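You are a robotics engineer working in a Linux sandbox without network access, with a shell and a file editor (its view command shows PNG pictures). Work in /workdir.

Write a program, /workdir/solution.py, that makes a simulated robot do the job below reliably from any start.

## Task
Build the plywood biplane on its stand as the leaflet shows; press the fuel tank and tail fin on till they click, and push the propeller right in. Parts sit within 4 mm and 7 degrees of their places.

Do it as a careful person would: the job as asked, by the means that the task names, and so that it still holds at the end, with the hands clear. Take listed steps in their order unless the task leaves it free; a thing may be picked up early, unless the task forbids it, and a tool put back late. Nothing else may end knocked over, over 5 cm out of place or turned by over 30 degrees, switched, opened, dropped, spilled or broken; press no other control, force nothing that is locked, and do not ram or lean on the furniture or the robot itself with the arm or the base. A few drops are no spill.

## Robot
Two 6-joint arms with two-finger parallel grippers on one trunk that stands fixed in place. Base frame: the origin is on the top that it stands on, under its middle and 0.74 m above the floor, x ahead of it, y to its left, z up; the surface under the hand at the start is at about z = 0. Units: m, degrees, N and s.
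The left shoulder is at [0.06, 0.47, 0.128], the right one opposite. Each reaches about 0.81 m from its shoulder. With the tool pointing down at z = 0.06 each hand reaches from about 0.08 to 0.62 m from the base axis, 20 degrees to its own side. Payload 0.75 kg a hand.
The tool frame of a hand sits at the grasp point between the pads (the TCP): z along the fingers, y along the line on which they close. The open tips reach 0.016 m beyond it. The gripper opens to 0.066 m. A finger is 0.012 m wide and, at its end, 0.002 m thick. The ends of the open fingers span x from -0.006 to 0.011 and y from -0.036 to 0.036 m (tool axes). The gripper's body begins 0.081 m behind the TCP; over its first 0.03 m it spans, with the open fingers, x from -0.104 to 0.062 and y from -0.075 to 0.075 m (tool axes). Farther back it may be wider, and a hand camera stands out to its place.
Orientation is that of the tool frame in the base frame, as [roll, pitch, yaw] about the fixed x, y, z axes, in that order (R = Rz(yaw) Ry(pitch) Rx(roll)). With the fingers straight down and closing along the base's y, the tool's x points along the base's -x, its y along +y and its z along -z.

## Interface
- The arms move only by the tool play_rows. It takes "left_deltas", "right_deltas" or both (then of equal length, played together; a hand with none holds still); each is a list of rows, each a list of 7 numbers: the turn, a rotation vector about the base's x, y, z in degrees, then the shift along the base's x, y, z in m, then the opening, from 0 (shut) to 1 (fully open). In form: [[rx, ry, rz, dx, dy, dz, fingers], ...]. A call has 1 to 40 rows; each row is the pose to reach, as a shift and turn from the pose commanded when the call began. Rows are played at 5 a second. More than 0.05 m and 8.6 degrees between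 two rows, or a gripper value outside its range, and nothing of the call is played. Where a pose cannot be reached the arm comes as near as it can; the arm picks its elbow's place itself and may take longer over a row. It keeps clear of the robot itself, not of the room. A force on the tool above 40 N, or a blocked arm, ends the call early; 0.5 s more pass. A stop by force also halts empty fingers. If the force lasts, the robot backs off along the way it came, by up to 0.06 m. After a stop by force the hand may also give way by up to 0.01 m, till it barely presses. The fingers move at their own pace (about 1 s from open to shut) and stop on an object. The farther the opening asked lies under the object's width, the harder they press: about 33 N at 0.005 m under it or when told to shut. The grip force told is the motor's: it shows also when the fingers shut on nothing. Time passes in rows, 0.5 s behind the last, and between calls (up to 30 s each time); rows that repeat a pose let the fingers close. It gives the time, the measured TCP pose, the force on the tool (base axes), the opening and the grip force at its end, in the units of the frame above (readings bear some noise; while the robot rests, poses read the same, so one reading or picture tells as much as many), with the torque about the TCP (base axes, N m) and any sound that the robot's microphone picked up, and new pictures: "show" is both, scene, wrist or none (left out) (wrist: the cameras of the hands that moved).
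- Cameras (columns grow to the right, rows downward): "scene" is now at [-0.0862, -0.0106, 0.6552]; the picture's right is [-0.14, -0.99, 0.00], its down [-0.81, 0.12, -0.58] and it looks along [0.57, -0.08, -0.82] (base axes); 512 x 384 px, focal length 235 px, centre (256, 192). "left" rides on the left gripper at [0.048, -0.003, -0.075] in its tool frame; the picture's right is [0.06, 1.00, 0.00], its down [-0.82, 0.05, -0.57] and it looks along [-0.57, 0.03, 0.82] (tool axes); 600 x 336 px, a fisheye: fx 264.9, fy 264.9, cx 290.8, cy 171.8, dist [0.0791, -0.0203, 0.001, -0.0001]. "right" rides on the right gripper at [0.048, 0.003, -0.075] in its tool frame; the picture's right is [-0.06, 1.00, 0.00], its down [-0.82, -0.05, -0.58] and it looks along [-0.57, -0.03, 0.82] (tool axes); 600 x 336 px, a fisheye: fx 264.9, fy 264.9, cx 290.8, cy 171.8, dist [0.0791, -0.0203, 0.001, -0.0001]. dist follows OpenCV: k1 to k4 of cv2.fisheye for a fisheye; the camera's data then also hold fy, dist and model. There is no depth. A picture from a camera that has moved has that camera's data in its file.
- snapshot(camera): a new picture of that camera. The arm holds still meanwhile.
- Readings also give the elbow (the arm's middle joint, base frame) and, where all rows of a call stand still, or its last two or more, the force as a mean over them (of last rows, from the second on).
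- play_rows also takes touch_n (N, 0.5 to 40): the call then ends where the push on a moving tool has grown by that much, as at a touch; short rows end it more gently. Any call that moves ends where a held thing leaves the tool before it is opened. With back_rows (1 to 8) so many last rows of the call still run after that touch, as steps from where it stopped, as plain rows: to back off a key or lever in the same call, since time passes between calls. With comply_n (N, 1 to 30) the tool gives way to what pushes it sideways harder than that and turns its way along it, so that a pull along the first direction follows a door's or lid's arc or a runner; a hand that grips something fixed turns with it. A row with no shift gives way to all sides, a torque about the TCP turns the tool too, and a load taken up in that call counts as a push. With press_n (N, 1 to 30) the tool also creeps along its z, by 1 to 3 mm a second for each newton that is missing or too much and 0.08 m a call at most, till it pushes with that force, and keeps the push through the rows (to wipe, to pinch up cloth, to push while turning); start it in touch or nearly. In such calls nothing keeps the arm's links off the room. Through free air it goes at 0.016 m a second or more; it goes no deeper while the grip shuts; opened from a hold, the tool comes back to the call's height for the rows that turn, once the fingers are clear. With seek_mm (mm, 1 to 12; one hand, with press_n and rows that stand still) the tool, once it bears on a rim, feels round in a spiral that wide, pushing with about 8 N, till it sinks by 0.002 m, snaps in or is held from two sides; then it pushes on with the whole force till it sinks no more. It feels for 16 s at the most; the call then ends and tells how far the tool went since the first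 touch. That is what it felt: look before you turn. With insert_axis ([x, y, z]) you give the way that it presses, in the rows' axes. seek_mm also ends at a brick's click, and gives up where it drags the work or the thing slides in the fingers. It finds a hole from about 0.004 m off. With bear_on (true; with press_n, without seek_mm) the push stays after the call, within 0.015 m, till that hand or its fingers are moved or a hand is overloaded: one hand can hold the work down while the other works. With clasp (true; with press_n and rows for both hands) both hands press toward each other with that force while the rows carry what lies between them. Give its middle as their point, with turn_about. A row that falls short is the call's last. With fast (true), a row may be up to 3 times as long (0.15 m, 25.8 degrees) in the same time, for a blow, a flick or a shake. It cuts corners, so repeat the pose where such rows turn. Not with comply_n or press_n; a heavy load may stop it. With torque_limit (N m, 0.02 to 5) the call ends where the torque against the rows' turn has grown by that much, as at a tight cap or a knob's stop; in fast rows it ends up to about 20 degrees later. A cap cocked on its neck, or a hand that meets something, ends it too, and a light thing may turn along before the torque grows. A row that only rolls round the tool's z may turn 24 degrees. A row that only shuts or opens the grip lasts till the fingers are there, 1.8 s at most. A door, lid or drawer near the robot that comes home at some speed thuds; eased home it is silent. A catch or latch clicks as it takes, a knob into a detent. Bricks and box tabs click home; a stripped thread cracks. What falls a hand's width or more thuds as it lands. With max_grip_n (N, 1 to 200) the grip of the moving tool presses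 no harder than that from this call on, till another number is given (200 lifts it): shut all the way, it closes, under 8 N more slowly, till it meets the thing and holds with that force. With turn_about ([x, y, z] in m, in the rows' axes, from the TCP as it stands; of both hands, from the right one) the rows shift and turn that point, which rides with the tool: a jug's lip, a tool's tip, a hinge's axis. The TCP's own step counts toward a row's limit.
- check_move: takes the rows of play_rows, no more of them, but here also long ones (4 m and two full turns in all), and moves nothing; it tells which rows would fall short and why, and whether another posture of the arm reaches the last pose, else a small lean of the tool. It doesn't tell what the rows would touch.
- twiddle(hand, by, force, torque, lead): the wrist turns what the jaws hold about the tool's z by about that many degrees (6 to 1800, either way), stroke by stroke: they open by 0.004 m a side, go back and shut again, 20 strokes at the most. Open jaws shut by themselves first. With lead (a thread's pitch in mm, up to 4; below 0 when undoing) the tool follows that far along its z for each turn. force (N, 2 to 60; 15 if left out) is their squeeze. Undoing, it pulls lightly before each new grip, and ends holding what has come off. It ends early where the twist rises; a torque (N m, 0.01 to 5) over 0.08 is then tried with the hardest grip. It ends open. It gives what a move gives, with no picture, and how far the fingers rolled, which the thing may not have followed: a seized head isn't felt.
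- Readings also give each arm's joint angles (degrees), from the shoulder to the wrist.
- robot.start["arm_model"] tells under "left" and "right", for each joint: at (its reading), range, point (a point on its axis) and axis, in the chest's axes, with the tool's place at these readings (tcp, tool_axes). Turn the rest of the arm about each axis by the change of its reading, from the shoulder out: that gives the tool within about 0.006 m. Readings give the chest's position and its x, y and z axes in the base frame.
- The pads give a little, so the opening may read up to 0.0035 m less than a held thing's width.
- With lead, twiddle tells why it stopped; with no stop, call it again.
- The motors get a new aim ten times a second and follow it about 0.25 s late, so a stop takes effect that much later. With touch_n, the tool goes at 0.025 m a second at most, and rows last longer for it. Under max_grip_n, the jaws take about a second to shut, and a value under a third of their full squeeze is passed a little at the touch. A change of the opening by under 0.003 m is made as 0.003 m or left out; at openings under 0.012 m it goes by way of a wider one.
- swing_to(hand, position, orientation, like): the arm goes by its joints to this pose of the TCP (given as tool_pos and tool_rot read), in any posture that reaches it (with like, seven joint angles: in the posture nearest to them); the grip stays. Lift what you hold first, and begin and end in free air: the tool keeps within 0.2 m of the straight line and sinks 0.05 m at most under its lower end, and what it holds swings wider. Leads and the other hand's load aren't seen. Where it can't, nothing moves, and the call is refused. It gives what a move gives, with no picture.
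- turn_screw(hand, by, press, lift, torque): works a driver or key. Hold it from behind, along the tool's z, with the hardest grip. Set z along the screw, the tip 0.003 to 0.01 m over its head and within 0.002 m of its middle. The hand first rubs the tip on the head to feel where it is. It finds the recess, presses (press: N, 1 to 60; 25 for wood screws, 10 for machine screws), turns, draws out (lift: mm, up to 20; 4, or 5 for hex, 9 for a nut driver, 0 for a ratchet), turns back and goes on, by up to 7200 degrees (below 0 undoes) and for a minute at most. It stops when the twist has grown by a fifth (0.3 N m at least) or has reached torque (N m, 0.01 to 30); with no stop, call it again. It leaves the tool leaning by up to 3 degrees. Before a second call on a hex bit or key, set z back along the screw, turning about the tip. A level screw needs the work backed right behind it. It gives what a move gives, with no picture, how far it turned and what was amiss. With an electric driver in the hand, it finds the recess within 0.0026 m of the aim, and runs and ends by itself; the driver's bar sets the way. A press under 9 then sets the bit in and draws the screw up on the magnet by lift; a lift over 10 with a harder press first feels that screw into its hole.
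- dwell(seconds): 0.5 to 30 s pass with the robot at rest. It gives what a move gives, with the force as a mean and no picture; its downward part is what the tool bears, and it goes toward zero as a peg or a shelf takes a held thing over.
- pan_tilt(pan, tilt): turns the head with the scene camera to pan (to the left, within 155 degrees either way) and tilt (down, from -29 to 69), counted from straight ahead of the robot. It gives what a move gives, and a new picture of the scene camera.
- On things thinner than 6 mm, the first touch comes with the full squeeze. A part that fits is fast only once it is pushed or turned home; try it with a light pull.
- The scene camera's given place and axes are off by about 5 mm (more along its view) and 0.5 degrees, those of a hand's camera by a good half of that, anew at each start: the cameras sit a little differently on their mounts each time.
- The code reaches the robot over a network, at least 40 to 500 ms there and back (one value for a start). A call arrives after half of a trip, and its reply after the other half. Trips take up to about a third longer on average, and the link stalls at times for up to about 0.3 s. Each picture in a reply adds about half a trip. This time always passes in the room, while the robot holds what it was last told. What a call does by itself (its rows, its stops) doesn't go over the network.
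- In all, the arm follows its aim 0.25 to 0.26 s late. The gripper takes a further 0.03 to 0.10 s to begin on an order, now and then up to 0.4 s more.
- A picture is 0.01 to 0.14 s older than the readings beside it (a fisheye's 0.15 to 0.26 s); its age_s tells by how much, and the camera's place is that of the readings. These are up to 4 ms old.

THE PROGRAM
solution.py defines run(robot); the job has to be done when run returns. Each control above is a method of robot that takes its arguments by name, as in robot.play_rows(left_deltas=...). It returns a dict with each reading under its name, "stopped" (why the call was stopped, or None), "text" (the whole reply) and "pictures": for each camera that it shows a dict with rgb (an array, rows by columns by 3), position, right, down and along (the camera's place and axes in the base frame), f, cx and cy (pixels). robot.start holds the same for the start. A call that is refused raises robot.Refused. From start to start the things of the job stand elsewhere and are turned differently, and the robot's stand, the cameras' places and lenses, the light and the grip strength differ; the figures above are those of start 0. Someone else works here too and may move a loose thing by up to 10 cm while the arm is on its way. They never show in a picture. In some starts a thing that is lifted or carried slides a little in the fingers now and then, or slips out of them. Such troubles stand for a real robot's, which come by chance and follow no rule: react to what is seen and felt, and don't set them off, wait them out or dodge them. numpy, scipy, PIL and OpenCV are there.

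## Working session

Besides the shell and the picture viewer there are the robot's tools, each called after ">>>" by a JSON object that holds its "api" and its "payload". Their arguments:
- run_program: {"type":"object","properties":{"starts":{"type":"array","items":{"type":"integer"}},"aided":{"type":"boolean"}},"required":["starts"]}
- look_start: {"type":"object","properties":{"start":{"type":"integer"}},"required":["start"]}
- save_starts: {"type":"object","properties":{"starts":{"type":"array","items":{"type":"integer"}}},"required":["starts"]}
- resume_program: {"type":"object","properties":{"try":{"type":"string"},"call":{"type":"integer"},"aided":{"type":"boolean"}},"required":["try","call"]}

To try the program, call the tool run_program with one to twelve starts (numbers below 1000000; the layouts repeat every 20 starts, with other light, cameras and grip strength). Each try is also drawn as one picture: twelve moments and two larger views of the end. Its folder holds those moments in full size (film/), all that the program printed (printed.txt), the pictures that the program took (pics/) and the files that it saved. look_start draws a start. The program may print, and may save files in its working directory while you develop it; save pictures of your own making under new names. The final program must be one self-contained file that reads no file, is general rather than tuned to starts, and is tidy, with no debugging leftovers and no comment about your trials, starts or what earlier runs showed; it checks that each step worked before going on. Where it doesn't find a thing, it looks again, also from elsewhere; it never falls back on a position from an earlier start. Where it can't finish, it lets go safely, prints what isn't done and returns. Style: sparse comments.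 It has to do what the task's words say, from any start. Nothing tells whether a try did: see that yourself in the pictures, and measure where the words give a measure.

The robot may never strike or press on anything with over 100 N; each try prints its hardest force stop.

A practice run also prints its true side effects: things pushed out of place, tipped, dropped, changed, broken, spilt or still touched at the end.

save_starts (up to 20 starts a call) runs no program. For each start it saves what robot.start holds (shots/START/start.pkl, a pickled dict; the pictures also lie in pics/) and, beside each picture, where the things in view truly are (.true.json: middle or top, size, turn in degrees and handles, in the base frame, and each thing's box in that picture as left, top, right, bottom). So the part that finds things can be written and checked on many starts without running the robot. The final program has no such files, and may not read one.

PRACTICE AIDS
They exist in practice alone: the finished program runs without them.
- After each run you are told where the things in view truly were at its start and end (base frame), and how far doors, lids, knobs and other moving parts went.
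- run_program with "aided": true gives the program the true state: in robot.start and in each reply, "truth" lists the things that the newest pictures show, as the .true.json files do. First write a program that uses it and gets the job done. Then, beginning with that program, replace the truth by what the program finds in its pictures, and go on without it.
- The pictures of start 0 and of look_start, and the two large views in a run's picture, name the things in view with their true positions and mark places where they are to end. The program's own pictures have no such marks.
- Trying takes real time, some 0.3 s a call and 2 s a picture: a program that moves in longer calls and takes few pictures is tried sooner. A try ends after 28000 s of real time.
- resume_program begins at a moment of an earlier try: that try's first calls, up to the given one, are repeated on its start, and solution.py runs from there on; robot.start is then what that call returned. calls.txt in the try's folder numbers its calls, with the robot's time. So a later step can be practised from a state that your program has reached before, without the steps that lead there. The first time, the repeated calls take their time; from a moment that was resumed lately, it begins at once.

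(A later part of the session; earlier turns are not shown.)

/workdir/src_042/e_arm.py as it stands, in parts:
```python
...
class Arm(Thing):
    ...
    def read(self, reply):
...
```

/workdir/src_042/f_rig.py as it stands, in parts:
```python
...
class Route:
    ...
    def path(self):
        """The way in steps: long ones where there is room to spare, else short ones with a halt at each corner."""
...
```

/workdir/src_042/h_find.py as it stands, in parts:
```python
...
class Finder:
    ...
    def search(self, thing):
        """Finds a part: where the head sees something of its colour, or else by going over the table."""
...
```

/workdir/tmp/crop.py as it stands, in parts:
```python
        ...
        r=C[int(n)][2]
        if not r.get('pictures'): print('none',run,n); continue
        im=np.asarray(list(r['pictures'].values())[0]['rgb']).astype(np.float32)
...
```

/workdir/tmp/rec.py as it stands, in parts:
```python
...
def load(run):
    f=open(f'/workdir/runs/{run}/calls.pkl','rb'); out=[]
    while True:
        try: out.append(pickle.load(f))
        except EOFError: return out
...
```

View /workdir/tmp/o.png

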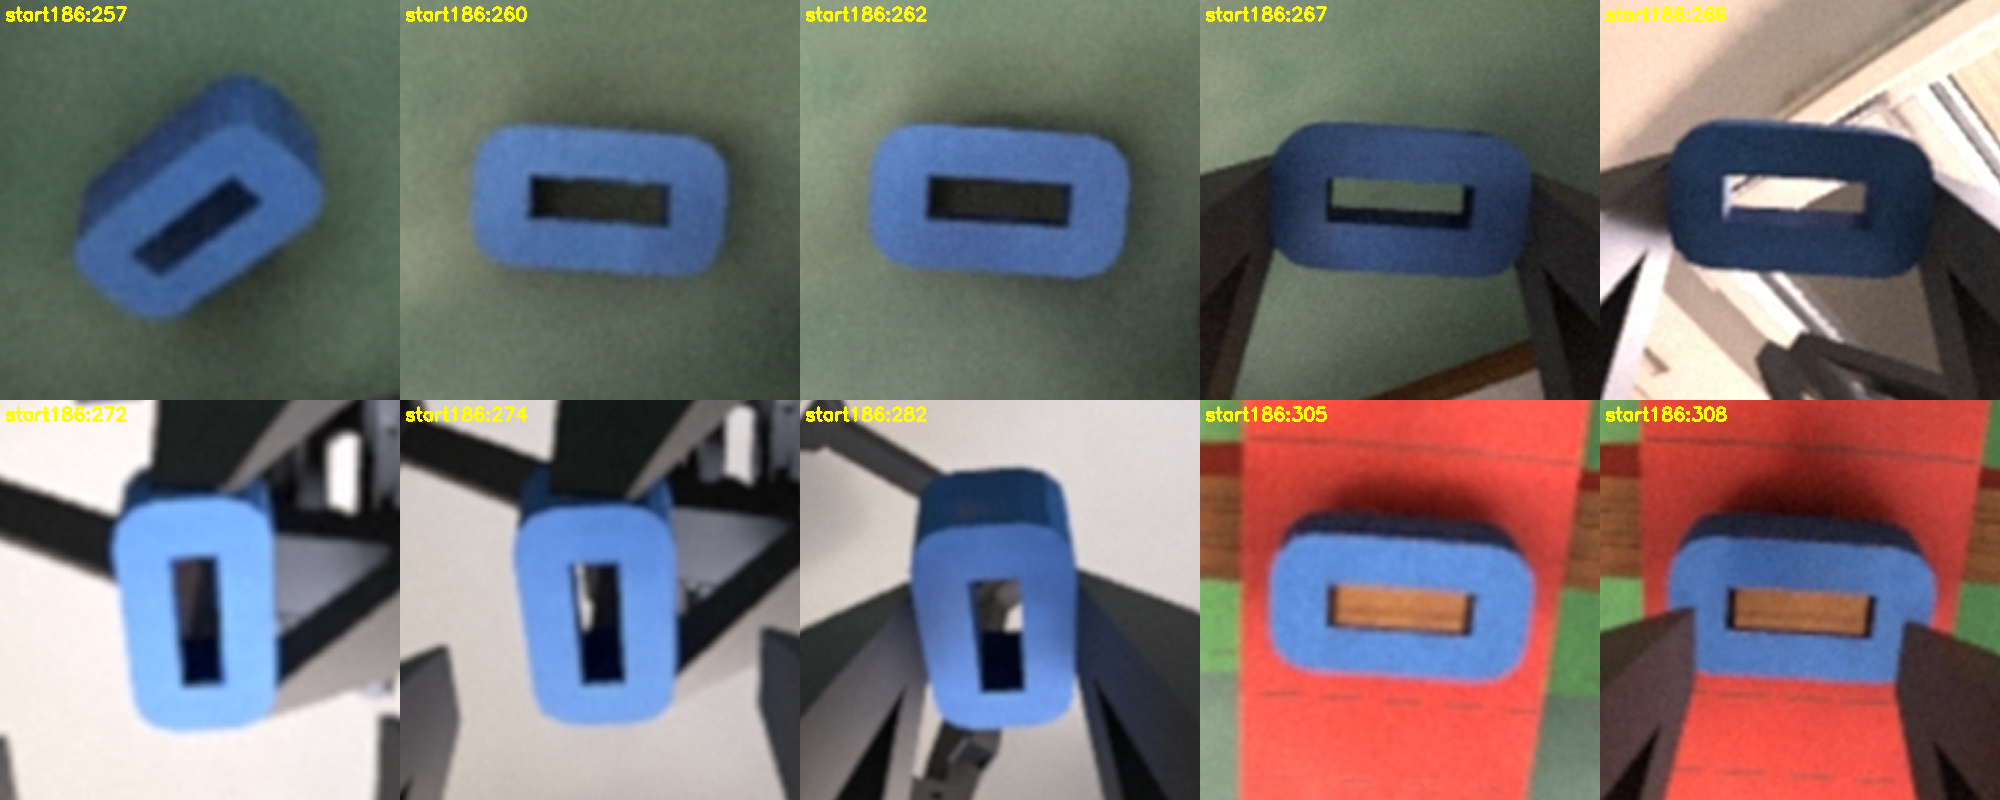

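```bash
cd /workdir; export OMP_NUM_THREADS=1; ls runs/038_start186/pics | head -5; ls runs/038_start186/film | head -3; python3 - <<'E'
import glob,re,collections
cnt=collections.Counter(); out=[]
for f in sorted(glob.glob('/workdir/runs/03[0-8]_*/log.txt')+glob.glob('/workdir/runs/04[02]_*/log.txt')):
    L=open(f).read().split('\n'); run=f.split('/')[-2]; last={}; found=set()
    for l in L:
        m=re.search(r'identify (.*) True',l)
        if m: found.add(m.group(1))
        m=re.search(r' plan ([a-z ]+) ',l)
        if m and '(' in l: last[m.group(1).strip()]=l
        m=re.search(r'DONE ([a-z ]+) \[',l)
        if m and m.group(1) in last:
            n=m.group(1); v=[float(x) for x in re.findall(r'\[([^\[\]]*)\]\)',last[n])[-1].split(',')]
            cnt[n,v[2]>0.05,n in found]+=1
            if v[2]>0.05 or (n in found and n not in('fin','tank','fuselage','undercarriage')): out.append((n,run,v,n in found))
for k in sorted(cnt): print(k,cnt[k])
for o in sorted(out): print(o)
E
sed -n 1,158p src/h_find.py
```

```text
000_left.json
000_left.png
000_right.json
000_right.png
000_scene.json
00_0s.png
01_37s.png
02_70s.png
('fin', False, True) 90
('fuselage', False, False) 46
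('fuselage', False, True) 49
('lower wing', False, False) 86
('lower wing', False, True) 7
('lower wing', True, True) 2
('propeller', False, False) 84
('propeller', True, False) 4
('strut', False, False) 183
('strut', True, False) 5
('tailplane', False, False) 86
('tailplane', False, True) 3
('tailplane', True, True) 1
('tank', False, True) 85
('tank', True, True) 7
('undercarriage', False, False) 54
('undercarriage', False, True) 41
('upper wing', False, False) 84
('upper wing', False, True) 4
('upper wing', True, False) 1
('upper wing', True, True) 3
('lower wing', '031_start41', [-0.0, -0.0, -1.0], True)
('lower wing', '031_start46', [0.0, 0.0, -1.0], True)
('lower wing', '031_start52', [0.0, 0.0, 1.0], True)
('lower wing', '034_start109', [-0.5, -0.0, -0.9], True)
('lower wing', '034_start94', [0.0, 0.0, -1.0], True)
('lower wing', '035_start122', [-0.3, 0.0, -1.0], True)
('lower wing', '035_start135', [-0.3, 0.0, -1.0], True)
('lower wing', '037_start180', [0.0, -0.0, 1.0], True)
('lower wing', '038_start185', [0.0, -0.0, -1.0], True)
('propeller', '031_start44', [-0.1, 0.0, 1.0], False)
('propeller', '031_start45', [0.2, -0.0, 1.0], False)
('propeller', '034_start105', [0.3, -0.1, 1.0], False)
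('propeller', '038_start185', [0.2, -0.0, 1.0], False)
('strut', '036_start156', [0.0, 0.2, 1.0], False)
('strut', '037_start161', [-0.0, -0.0, 1.0], False)
('strut', '038_start196', [-0.0, -0.3, 0.9], False)
('strut', '040_start216', [0.0, -0.0, 1.0], False)
('strut', '042_start221', [-0.0, 0.3, 1.0], False)
('tailplane', '034_start102', [-0.0, 0.0, 1.0], True)
('tailplane', '034_start94', [0.0, 0.0, -1.0], True)
('tailplane', '037_start166', [-0.0, 0.0, -1.0], True)
('tailplane', '040_start206', [-0.0, -0.0, -1.0], True)
('tank', '031_start46', [0.0, -0.3, 1.0], True)
('tank', '035_start128', [0.0, -0.0, 1.0], True)
('tank', '035_start139', [0.0, -0.0, 1.0], True)
('tank', '036_start159', [0.0, 0.0, 1.0], True)
('tank', '038_start186', [-0.0, -0.3, 1.0], True)
('tank', '038_start188', [-0.0, 0.0, 1.0], True)
('tank', '042_start228', [0.0, -0.0, 1.0], True)
('upper wing', '031_start45', [-0.3, 0.0, -1.0], True)
('upper wing', '034_start102', [0.0, 0.0, 1.0], True)
('upper wing', '034_start105', [-0.0, 0.0, -1.0], True)
('upper wing', '034_start107', [0.0, 0.0, 1.0], True)
('upper wing', '034_start109', [0.0, 0.0, 1.0], False)
('upper wing', '036_start134', [-0.0, -0.0, -1.0], True)
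('upper wing', '036_start141', [-0.0, -0.0, 1.0], True)
('upper wing', '036_start153', [-0.3, -0.0, -1.0], True)
from g_plan import *
# ---------------------------------------------------------------- finding things

STEPS = ['undercarriage', 'lower wing', 'fuselage', 'strut', 'strut', 'upper wing', 'tank', 'tailplane', 'fin', 'propeller']
HEAD_POSES = [(0, 55), (12, 62), (-25, 50), (25, 50)]
SIGHT = unit(np.array([-.36, 0, .93]))
ANY_WAY = [unit(np.array(v, float)) for v in itertools.product((-1, 0, 1), repeat=3) if any(v)]


def holder(name, x, y, z, yaw=0):
    return name, pose(rz(yaw * DEG), np.array([x, y, z]) * MM)


HOLDERS = {'wing board': [holder('upper wing', 0, 68, 25), holder('lower wing', 0, -5, 25), holder('tailplane', -72, -76, 25)],
           'fuselage board': [holder('strut', 16.5, -46, 4), holder('strut', 54.5, -46, 4), holder('propeller', 90.5, -30, 33, 90),
                              holder('fuselage', -15.4, 52, 16, -90), holder('undercarriage', -66, -48, 4)]}


def upright(up):
    return rx(np.pi) if up @ Z < -.99 else turn(unit(np.cross(up, Z)) * np.arccos(min(up @ Z, 1)))


@functools.cache
def rests(name):
    """The ways up, in its own axes, in which a part can lie on a level top."""
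    shape = SHAPES[name]
    points = np.random.default_rng(0).uniform(shape.lo, shape.hi, (4000, 3))
    middle = points[np.min([piece.distance(points) for piece in shape.pieces], 0) < 0].mean(0)
    hull, found = ConvexHull(shape.corners), []
    normals, heights = hull.equations[:, :3], -hull.equations @ np.r_[middle, 1]
    for k in np.argsort(heights):
        rise = heights - heights[k] * (normals @ normals[k])
        if rise.min() > -1e-5 and (rise > .012 * MM)[normals @ normals[k] < .9999].all() and all(-normals[k] @ up < .9 for up in found):
            found.append(-normals[k])
    return found


class Search:
    """Where a picture differs from what is known, and how a missing thing would explain that."""

    def __init__(self, picture, world):
        self.picture, self.world, self.cargo = picture, world, []
        self.cost = np.minimum(picture.table[Picture.index(picture.image)], 7).astype(np.float32)
        self.update()

    def laden(self, name, T):
        return [(SHAPES[name], T)] + [(shape, T @ B) for shape, B in self.cargo]

    def update(self):
        self.view, self.known = self.picture.camera.pose(), self.world.bodies() + FEET
        (w, h), eye = self.picture.size, self.view[:3, 3]
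        uv = np.stack(np.meshgrid(np.arange(1., w + 1, 3), np.arange(1., h + 1, 3)), -1)
        rays = self.picture.rays(uv).reshape(-1, 3) @ self.view[:3, :3].T
        far, body, material, _ = cast(self.known, eye, rays)
        self.ground = (eye + rays * far[:, None]).reshape(*uv.shape[:2], 3)
        valid = ((self.ground[..., :2] > self.world.mat[0]) & (self.ground[..., :2] < self.world.mat[1])).all(-1) & self.picture.within(uv, 0)
        low = np.array([s.hi[2] < .1 and s not in (*FINGERS, PALM) for s, _ in self.known] + [True])[body]
        valid &= (norm(self.ground, axis=-1) > .06) & (low & (far < (1.2 if self.picture.lens is None else .42))).reshape(valid.shape)

        def full(mask):
            return np.kron(mask.reshape(valid.shape).astype(np.uint8), np.ones((3, 3), np.uint8))[:h, :w]

        usual = np.full((h, w), 7, np.float32)
        for m in np.unique(material):
            usual = np.where(cv2.dilate(full(material == m), np.ones((5, 5))), np.minimum(usual, self.cost[..., m]), usual)
        self.evidence = usual[..., None] - self.cost - .7
        # On a grey board a white thing shows by its edges alone.
        light, size = np.log(self.picture.image.mean(2) + 8), 5 if self.picture.lens is None else 15
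        board = cv2.erode(full(material == GREY), np.ones((5 + size // 3,) * 2))
        busy = (abs(cv2.GaussianBlur(light, (0, 0), .8) - cv2.GaussianBlur(light, (0, 0), 1.8)) > .014) * board
        busy = cv2.morphologyEx(busy, cv2.MORPH_CLOSE, cv2.getStructuringElement(cv2.MORPH_ELLIPSE, (size, size)))
        bright = light > cv2.GaussianBlur(light * board, (0, 0), 3 * size) / (cv2.GaussianBlur(board * 1., (0, 0), 3 * size) + 1e-6) + .13
        self.evidence[..., WHITE] = np.where(board, cv2.erode(busy, np.ones((2, 2))) * (2.7 + 3 * bright) - 1, self.evidence[..., WHITE])
        self.evidence *= full(valid)[..., None]

    def blobs(self, shape):
        main = [m for m in shape.materials if MATERIALS[m] not in ('dark', 'edge')]
        worth = (self.evidence[..., shape.materials].max(-1) > 1.5).astype(np.uint8)
        count, labels, boxes, middles = cv2.connectedComponentsWithStats(cv2.morphologyEx(worth, cv2.MORPH_CLOSE, np.ones((3, 3))))
        strength = np.maximum(self.evidence[..., main].max(-1).ravel() - 1.5, 0)
        total, mass = np.bincount(labels.ravel(), strength > 0, count), np.bincount(labels.ravel(), strength, count)
        found = []
        for k in np.argsort(-mass[1:])[:12] + 1:
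            u, v = middles[k].astype(int) // 3
            point = self.ground[v, u]
            share = total[k] * (norm(point - self.view[:3, 3]) / self.picture.f) ** 2 / shape.area
            if share > .03 and point[0] < .55 and point[2] < .15:
                found.append((abs(np.log(share / .5)) - np.log(mass[k] / total[k]), point, boxes[k, :4]))
        return [f[1:] for f in sorted(found, key=lambda f: f[0])[:4]]

    def guesses(self, name, point, box, ups):
        """Slides the thing's silhouettes over one blob."""
        shape, eye, half = SHAPES[name], self.view[:3, 3], 14 if name in PARTS else 22
        ahead = unit(point - eye)
        right = unit(np.cross(ahead, self.view[:3, 1]))
        axes = np.array([right, np.cross(ahead, right), ahead])
        pitch = shape.radius / half / (norm(point - eye) - .02)
        reach = half + int(min(max(box[2:]) / 2 / self.picture.f / pitch, 50)) + 3

        def fan(n):
            d = np.stack([*np.meshgrid(*[np.arange(-n, n + 1) * pitch] * 2), np.ones((2 * n + 1,) * 2)], -1) @ axes
            return d / norm(d, axis=-1, keepdims=True)

        wide, narrow = fan(reach), fan(half).reshape(-1, 3)
        uv = self.picture.project(wide @ self.view[:3, :3]).astype(np.float32)
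        blur = max(pitch * self.picture.f * .4, .3)
        maps = {m: cv2.remap(cv2.GaussianBlur(self.evidence[..., m], (0, 0), blur), uv[..., 0], uv[..., 1], cv2.INTER_LINEAR)
                for s, _ in self.laden(name, pose()) for m in s.materials}
        found = []
        for up in ups:
            for yaw in np.arange(0, 360, 20 if shape.radius < .04 else 10):
                R = rz(yaw * DEG) @ upright(up)
                height = shape.mid @ R[2] + (point[2] - (shape.corners @ R[2]).min() if name in PARTS else 0)

                def placed(d):
                    return pose(R, eye + d * (height - eye[2]) / min(d[2], -.05) - R @ shape.mid)

                _, body, material, _ = cast(self.laden(name, placed(ahead)), eye, narrow, floor=False)
                material = np.where(body >= 0, material, -1).reshape(2 * half + 1, -1)
                score = sum(cv2.matchTemplate(maps[m], (material == m).astype(np.float32), cv2.TM_CCORR) for m in maps)
                v, u = np.unravel_index(score.argmax(), score.shape)
                found.append((score[v, u] * (pitch * self.picture.f) ** 2, placed(wide[v + half, u + half])))
        return found

    def agreement(self, name, T, rays=3000):
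        """The evidence under the thing's silhouette, in all and on average, and how much of it is in view."""
        own = self.laden(name, T)
        uv = self.picture.project(apply(inv(self.view) @ T, SHAPES[name].skin))
        lo, hi = np.maximum(uv.min(0), 0), np.minimum(uv.max(0), self.picture.size - 1)
        step = max(1, np.sqrt(np.prod(np.maximum(hi - lo, 0)) / rays))
        grid = np.stack(np.meshgrid(np.arange(lo[0], hi[0], step), np.arange(lo[1], hi[1], step)), -1).reshape(-1, 2).round()
        _, body, material, _ = cast(own + self.known, self.view[:3, 3], self.picture.rays(grid) @ self.view[:3, :3].T)
        mine = (body >= 0) & (body < len(own))
        u, v = grid[mine].astype(int).T
        evidence = self.evidence[v, u, material[mine]].sum()
        return evidence * step ** 2, evidence / max(len(u), 1), self.picture.within(uv, 0).mean()

    def candidates(self, name, ups, hunches=()):
        shape, tried, results = SHAPES[name], [], []
        guesses = [g for point, box in self.blobs(shape) for g in self.guesses(name, point, box, ups)]
        guesses = sorted(guesses + [(self.agreement(name, T, 500)[0] * 1.3, T) for T in hunches], key=lambda g: -g[0])
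        for score, T in guesses[:150]:
            corners = np.vstack([apply(B, s.corners) for s, B in self.laden(name, T)])
            if score <= max(.4 * guesses[0][0], 0) or len(tried) >= (10 if max([0] + [r[0] for r in results]) > .8 else 30):
                break
            if any(norm(corners[::2, None] - other, axis=2).min(1).max() < min(.3 * shape.radius, .025) for other in tried):
                continue
            tried.append(corners)
            free = np.array([1, 1, 1] if name in PARTS else [.02, .02, 1])
            for k in (1, .4):
                centre = apply(T, shape.mid)
                cov = spread(free[[2, 2, 0]] * shape.radius * 70 * k, free * min(.3 / shape.radius + 2, 13) * k)
                ray = unit(centre - self.view[:3, 3])
                cov[:3, :3] += np.outer(ray, ray) * (.012 * k * free[0]) ** 2
                fit = Fit(self.picture, self.laden(name, T), self.known, centre, cov)
                T = nudged(pose(p=centre), fit.motion) @ pose(p=-centre) @ T
                if fit.support < .25:
                    break
```

```bash
cd /workdir; export OMP_NUM_THREADS=1; for r in 036_start156 037_start161 038_start196 040_start216 042_start221; do echo == $r; grep -E 'plan strut|TROUBLE|DONE strut|> ' runs/$r/log.txt | awk '$1>100 && $1<300' | cut -c1-150; done; echo; grep -E 'plan upper|TROUBLE|DONE upper|> |identify' runs/034_start109/log.txt | cut -c1-150;  for r in 031_start41 031_start46 031_start52 034_start109 034_start94 035_start122 035_start135 037_start180 038_start185 034_start102 034_start105 034_start107 036_start134 036_start141 036_start153 037_start166 040_start206 031_start45; do echo -n "$r "; grep -E 'identify (upper wing|lower wing|tailplane|strut|propeller) True' runs/$r/log.txt | cut -c1-90 | tr '\n' ';';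 echo; done
```

```text
== 036_start156
146 0  plan strut 0.1  [('right', 6, [0.0, 0.0, 32.0], [0.0, 0.0, -1.0])]
156 0  plan strut 0.1  [('right', 6, [-0.0, 0.0, 32.0], [0.0, 0.0, -1.0])]
171 0 DONE strut [ 1.5 -1.1  0.4  0.1  1.6 -0.5] clicks 0
174 0  plan strut 5.9  [('right', 36, [0.0, 0.0, 52.0], [-0.5, 0.0, -0.9])]
184 0  plan strut 5.3  [('right', 36, [0.0, -0.0, 53.0], [-0.5, 0.0, -0.9])]
195 0  TROUBLE the strut has turned in the fingers
195 0  > recover strut
197 412  > look_over
200 0  plan strut 6.6  [('right', 36, [0.0, -0.0, 53.0], [-0.2, 0.0, -1.0]), ('left', 6, [0.0, 0.0, 32.0], [0.0, 0.3, 1.0])]
216 0  plan strut 2.0  [('left', 6, [-0.0, -2.0, 33.0], [0.0, 0.2, 1.0])]
239 0 DONE strut [ 0.2 -0.1  0.1  0.1  0.5 -0.3] clicks 0
283 0  TROUBLE the tank is not where it should be
283 0  > recover tank
287 0  > search tank
== 037_start161
153 0  plan strut 0.0  [('right', 6, [0.0, 0.0, 32.0], [0.0, 0.0, -1.0])]
163 0  plan strut 0.0  [('right', 6, [0.0, 0.0, 33.0], [-0.0, 0.0, -1.0])]
186 0 DONE strut [ 0.8 -1.  -0.9  0.8  0.1 -0.3] clicks 0
189 0  plan strut 6.1  [('right', 36, [0.0, 0.0, 52.0], [-0.5, 0.0, -0.9])]
200 0  plan strut 5.0  [('right', 36, [-2.0, 0.0, 52.0], [-0.5, -0.0, -0.9])]
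209 0  TROUBLE the strut is not where it should be
209 0  > recover strut
211 449  > look_over
214 0  plan strut 4.2  [('right', 36, [-2.0, 0.0, 52.0], [-0.5, -0.0, -0.9])]
227 0  TROUBLE the strut has turned in the fingers
227 0  > recover strut
229 486  > look_over
232 0  plan strut 6.9  [('right', 36, [-3.0, 0.0, 51.0], [0.1, -0.0, -1.0]), ('left', 6, [0.0, 0.0, 32.0], [0.0, 0.0, 1.0])]
248 0  plan strut 2.0  [('left', 6, [-0.0, -1.0, 32.0], [-0.0, -0.0, 1.0])]
263 0 DONE strut [ 0.6 -0.3 -0.   0.3 -0.   0.1] clicks 0
== 038_start196
137 0  plan strut 0.1  [('right', 6, [0.0, 0.0, 32.0], [0.0, 0.0, -1.0])]
147 0  plan strut 0.1  [('right', 6, [-0.0, 1.0, 35.0], [-0.0, 0.0, -1.0])]
164 0 DONE strut [ 0.1 -0.2 -0.3 -0.  -0.4  0.3] clicks 0
167 0  plan strut 6.7  [('right', 36, [0.0, 0.0, 52.0], [-0.3, 0.0, -1.0]), ('left', 6, [0.0, 0.0, 32.0], [0.0, 0.0, 1.0])]
178 0  plan strut 6.6  [('right', 36, [0.0, -0.0, 52.0], [-0.3, 0.0, -1.0]), ('left', 6, [0.0, 0.0, 32.0], [0.0, -0.3, 1.0])]
195 0  plan strut 2.2  [('left', 6, [-0.0, 1.0, 31.0], [-0.0, -0.3, 0.9])]
210 0 DONE strut [ 0.1 -2.6  0.7  1.2  0.8  2. ] clicks 0
== 040_start216
137 0  plan strut 0.1  [('right', 6, [0.0, 0.0, 32.0], [0.0, 0.0, -1.0])]
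147 0  plan strut 0.1  [('right', 6, [-0.0, 1.0, 29.0], [-0.0, -0.0, -1.0])]
168 0 DONE strut [ 1.2 -1.8  0.7 -0.2  2.2 -0.5] clicks 0
171 0  plan strut 5.3  [('right', 36, [0.0, 0.0, 52.0], [-0.5, 0.0, -0.9])]
181 0  plan strut 4.9  [('right', 36, [0.0, 0.0, 53.0], [-0.5, -0.0, -0.9])]
192 0  TROUBLE the lower wing is not where it should be
192 0  > recover strut
194 388  > look_over
197 0  plan strut 6.8  [('right', 36, [0.0, 0.0, 52.0], [-0.4, -0.0, -0.9]), ('left', 6, [0.0, 0.0, 32.0], [0.0, 0.0, 1.0])]
212 0  plan strut 2.0  [('left', 6, [-0.0, 1.0, 31.0], [0.0, -0.0, 1.0])]
227 0 DONE strut [ 0.4 -0.9 -0.7  0.3 -0.1  0.5] clicks 0
== 042_start221
148 0  plan strut 0.0  [('right', 6, [0.0, 0.0, 32.0], [0.0, 0.0, -1.0])]
158 0  plan strut 0.0  [('right', 6, [0.0, 0.0, 32.0], [-0.0, 0.0, -1.0])]
173 0 DONE strut [ 1.2  0.1  0.   0.2  1.6 -0.2] clicks 0
176 0  plan strut 4.9  [('right', 36, [0.0, 0.0, 52.0], [-0.5, 0.0, -0.9])]
187 0  plan strut 4.5  [('right', 36, [-2.0, -0.0, 52.0], [-0.5, -0.0, -0.9])]
196 0  TROUBLE the lower wing is not where it should be
196 0  > recover strut
198 442  > look_over
201 0  plan strut 6.7  [('right', 36, [-2.0, -0.0, 60.0], [-0.4, -0.0, -0.9]), ('left', 6, [0.0, 0.0, 32.0], [0.0, 0.3, 1.0])]
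216 0  plan strut 2.1  [('left', 6, [0.0, -1.0, 33.0], [-0.0, 0.3, 1.0])]
233 0  > withdraw strut 
252 0 DONE strut [ 0.  -1.   0.6  0.3  0.4  0.7] clicks 0

0 0  identify stand True [292. -98.  42.] [-0. -0.  1.]
0 0  identify wing board True [278. 278.   9.] [-0.  0.  1.]
0 0  identify fuselage board True [ 318. -358.   25.] [0. 0. 1.]
0 0  identify leaflet True [592. -92. 133.] [ 0. -0.  1.]
23 0  > search tank
27 0  identify tank True [361.  66.   8.] [ 0.   -0.01  1.  ]
29 0  > search fin
33 0  identify fin True [244.  52.   8.] [ 0.99 -0.01 -0.16]
80 162  TROUBLE a move ended early: stopped in row 7 (left hand): the held thing left the tool; the commanded pose is now the measured one
80 162  > recover lower wing
81 164  > search lower wing
87 0  identify lower wing True [309. 209.  27.] [0.12 0.03 0.99]
217 0  plan upper wing 6.9  [('left', 48, [55.0, 0.0, 3.0], [0.7, 0.0, -0.7])]
227 0  plan upper wing 6.6  [('left', 48, [55.0, 0.0, 3.0], [0.7, 0.0, -0.7]), ('right', 48, [0.0, 0.0, 3.0], [-0.0, 0.0, 1.0])]
243 0  plan upper wing 2.0  [('right', 48, [1.0, 0.0, 6.0], [0.0, 0.0, 1.0])]
266 0 DONE upper wing [ 0.2 -0.   0.2  0.5 -0.  -0.1] clicks 0
436 0  > withdraw propeller 
031_start41 89 0  identify lower wing True [349. 433.  18.] [-0.    0.13 -0.99];94 0  identify lower wing True [330. 357.  28.] [0.   0.01 1.  ];96 0  identify lower wing True [330. 357.  28.] [-0.   -0.01  1.  ];250 0  identify strut True [345. 393.  44.] [-0.52 -0.56  0.65];254 0  identify strut True [338. 410.  21.] [-0.63  0.49 -0.6 ];259 0  identify strut True [ 179. -220.    4.] [-1.    0.01 -0.  ];262 0  identify strut True [ 132. -256.    3.] [-1.   -0.01 -0.  ];265 0  identify strut True [ 109. -275.    4.] [-1.   -0.    0.01];294 0  identify strut True [323. 408.  34.] [-0.64  0.74  0.21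];298 0  identify strut True [336. 401.  35.] [-0.85  0.53 -0.03];309 0  identify strut True [ 111. -269.    3.] [-1.   -0.01 -0.01];325 0  identify strut True [ 112. -263.    5.] [-1.  0. -0.];341 0  identify strut True [ 113. -257.    5.] [-1.    0.   -0.01];359 0  identify strut True [ 115. -248.    5.] [-1.   -0.   -0.01];374 0  identify strut True [ 120. -243.    4.] [-1.    0.    0.01];392 0  identify strut True [ 121. -237.    4.] [-1.   -0.01  0.  ];409 0  identify strut True [ 126. -211.    4.] [-1.   -0.    0.01];
031_start46 102 0  identify lower wing True [323.  86.  23.] [-0.   -0.01  1.  ];
031_start52 17 0  identify lower wing True [331. 337.  28.] [ 0.    0.01 -1.  ];
034_start109 87 0  identify lower wing True [309. 209.  27.] [0.12 0.03 0.99];
034_start94 92 0  identify lower wing True [382. 223.  32.] [ 0.06 -0.14  0.99];308 0  identify tailplane True [275. 379.  27.] [-0.02 -0.37  0.93];
035_start122 92 0  identify lower wing True [286. 390.  28.] [ 0.   -0.01  1.  ];112 0  identify lower wing True [336. 336.  34.] [-0. -0.  1.];
035_start135 122 0  identify lower wing True [295.  89.  26.] [ 0.02 -0.02  1.  ];
037_start180 107 0  identify lower wing True [257.  51.  65.] [-0.61 -0.06 -0.79];
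038_start185 86 0  identify lower wing True [367. 192.  29.] [ 0.08 -0.29  0.95];
034_start102 290 0  identify upper wing True [355. 383.  28.] [-0.    0.02 -1.  ];292 0  identify upper wing True [356. 383.  27.] [-0.01 -0.01 -1.  ];433 0  identify tailplane True [221. 118. 122.] [-0.03  0.78 -0.62];
034_start105 289 0  identify upper wing True [369. 144.  20.] [0.01 0.01 1.  ];
034_start107 27 0  identify upper wing True [406. 366.  28.] [ 0.    0.01 -1.  ];29 0  identify upper wing True [406. 366.  28.] [-0. -0. -1.];31 0  identify upper wing True [407. 366.  28.] [ 0. -0. -1.];
036_start134 227 0  identify upper wing True [450. 223.  19.] [0.13 0.05 0.99];
036_start141 235 0  identify upper wing True [408. 278.  26.] [ 0.12  0.03 -0.99];
036_start153 50 0  identify upper wing True [345. 269.  27.] [ 0.   -0.02  1.  ];
037_start166 364 0  identify tailplane True [491. 237.   3.] [-0.   -0.01  1.  ];380 0  identify tailplane True [479. 241.   4.] [-0. -0.  1.];
040_start206 318 0  identify tailplane True [433. 126.   4.] [-0.01 -0.    1.  ];
031_start45 220 0  identify upper wing True [420. 266.  28.] [-0.   -0.01  1.  ];222 0  identify upper wing True [420. 266.  28.] [-0.    0.02  1.  ];
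```

```bash
cd /workdir; export OMP_NUM_THREADS=1; grep -E 'look.*\*upper' runs/034_start109/log.txt | cut -c1-4 | tr '\n' ' '; cat > tmp/raw.py <<'E'
import sys; sys.path[:0]=['/workdir/tmp']
from rec import *
import numpy as np, cv2
tiles=[]
for a in sys.argv[1:]:
    run,ns=a.split(':'); C=load(run)
    for n in ns.split(','):
        n=int(n)
        while not C[n][2].get('pictures'): n+=1
        t=np.asarray(list(C[n][2]['pictures'].values())[0]['rgb'])[...,::-1]; t=cv2.resize(t,(750,420),interpolation=cv2.INTER_CUBIC)
        cv2.putText(t,'%s:%s'%(run[4:],n),(5,20),0,.6,(0,255,255),2); tiles.append(t)
    del C
while len(tiles)%3: tiles.append(tiles[0]*0)
cv2.imwrite('/workdir/tmp/o.png',np.vstack([np.hstack(tiles[i:i+3]) for i in range(0,len(tiles),3)]))
E
python3 tmp/raw.py 034_start109:217,220,227,229,232,234,243,246,266
```

```text
20 0 217  220  222  227  229  232  234  243  245  247  249  251  254  256  258  260  262  266  507  510  
```

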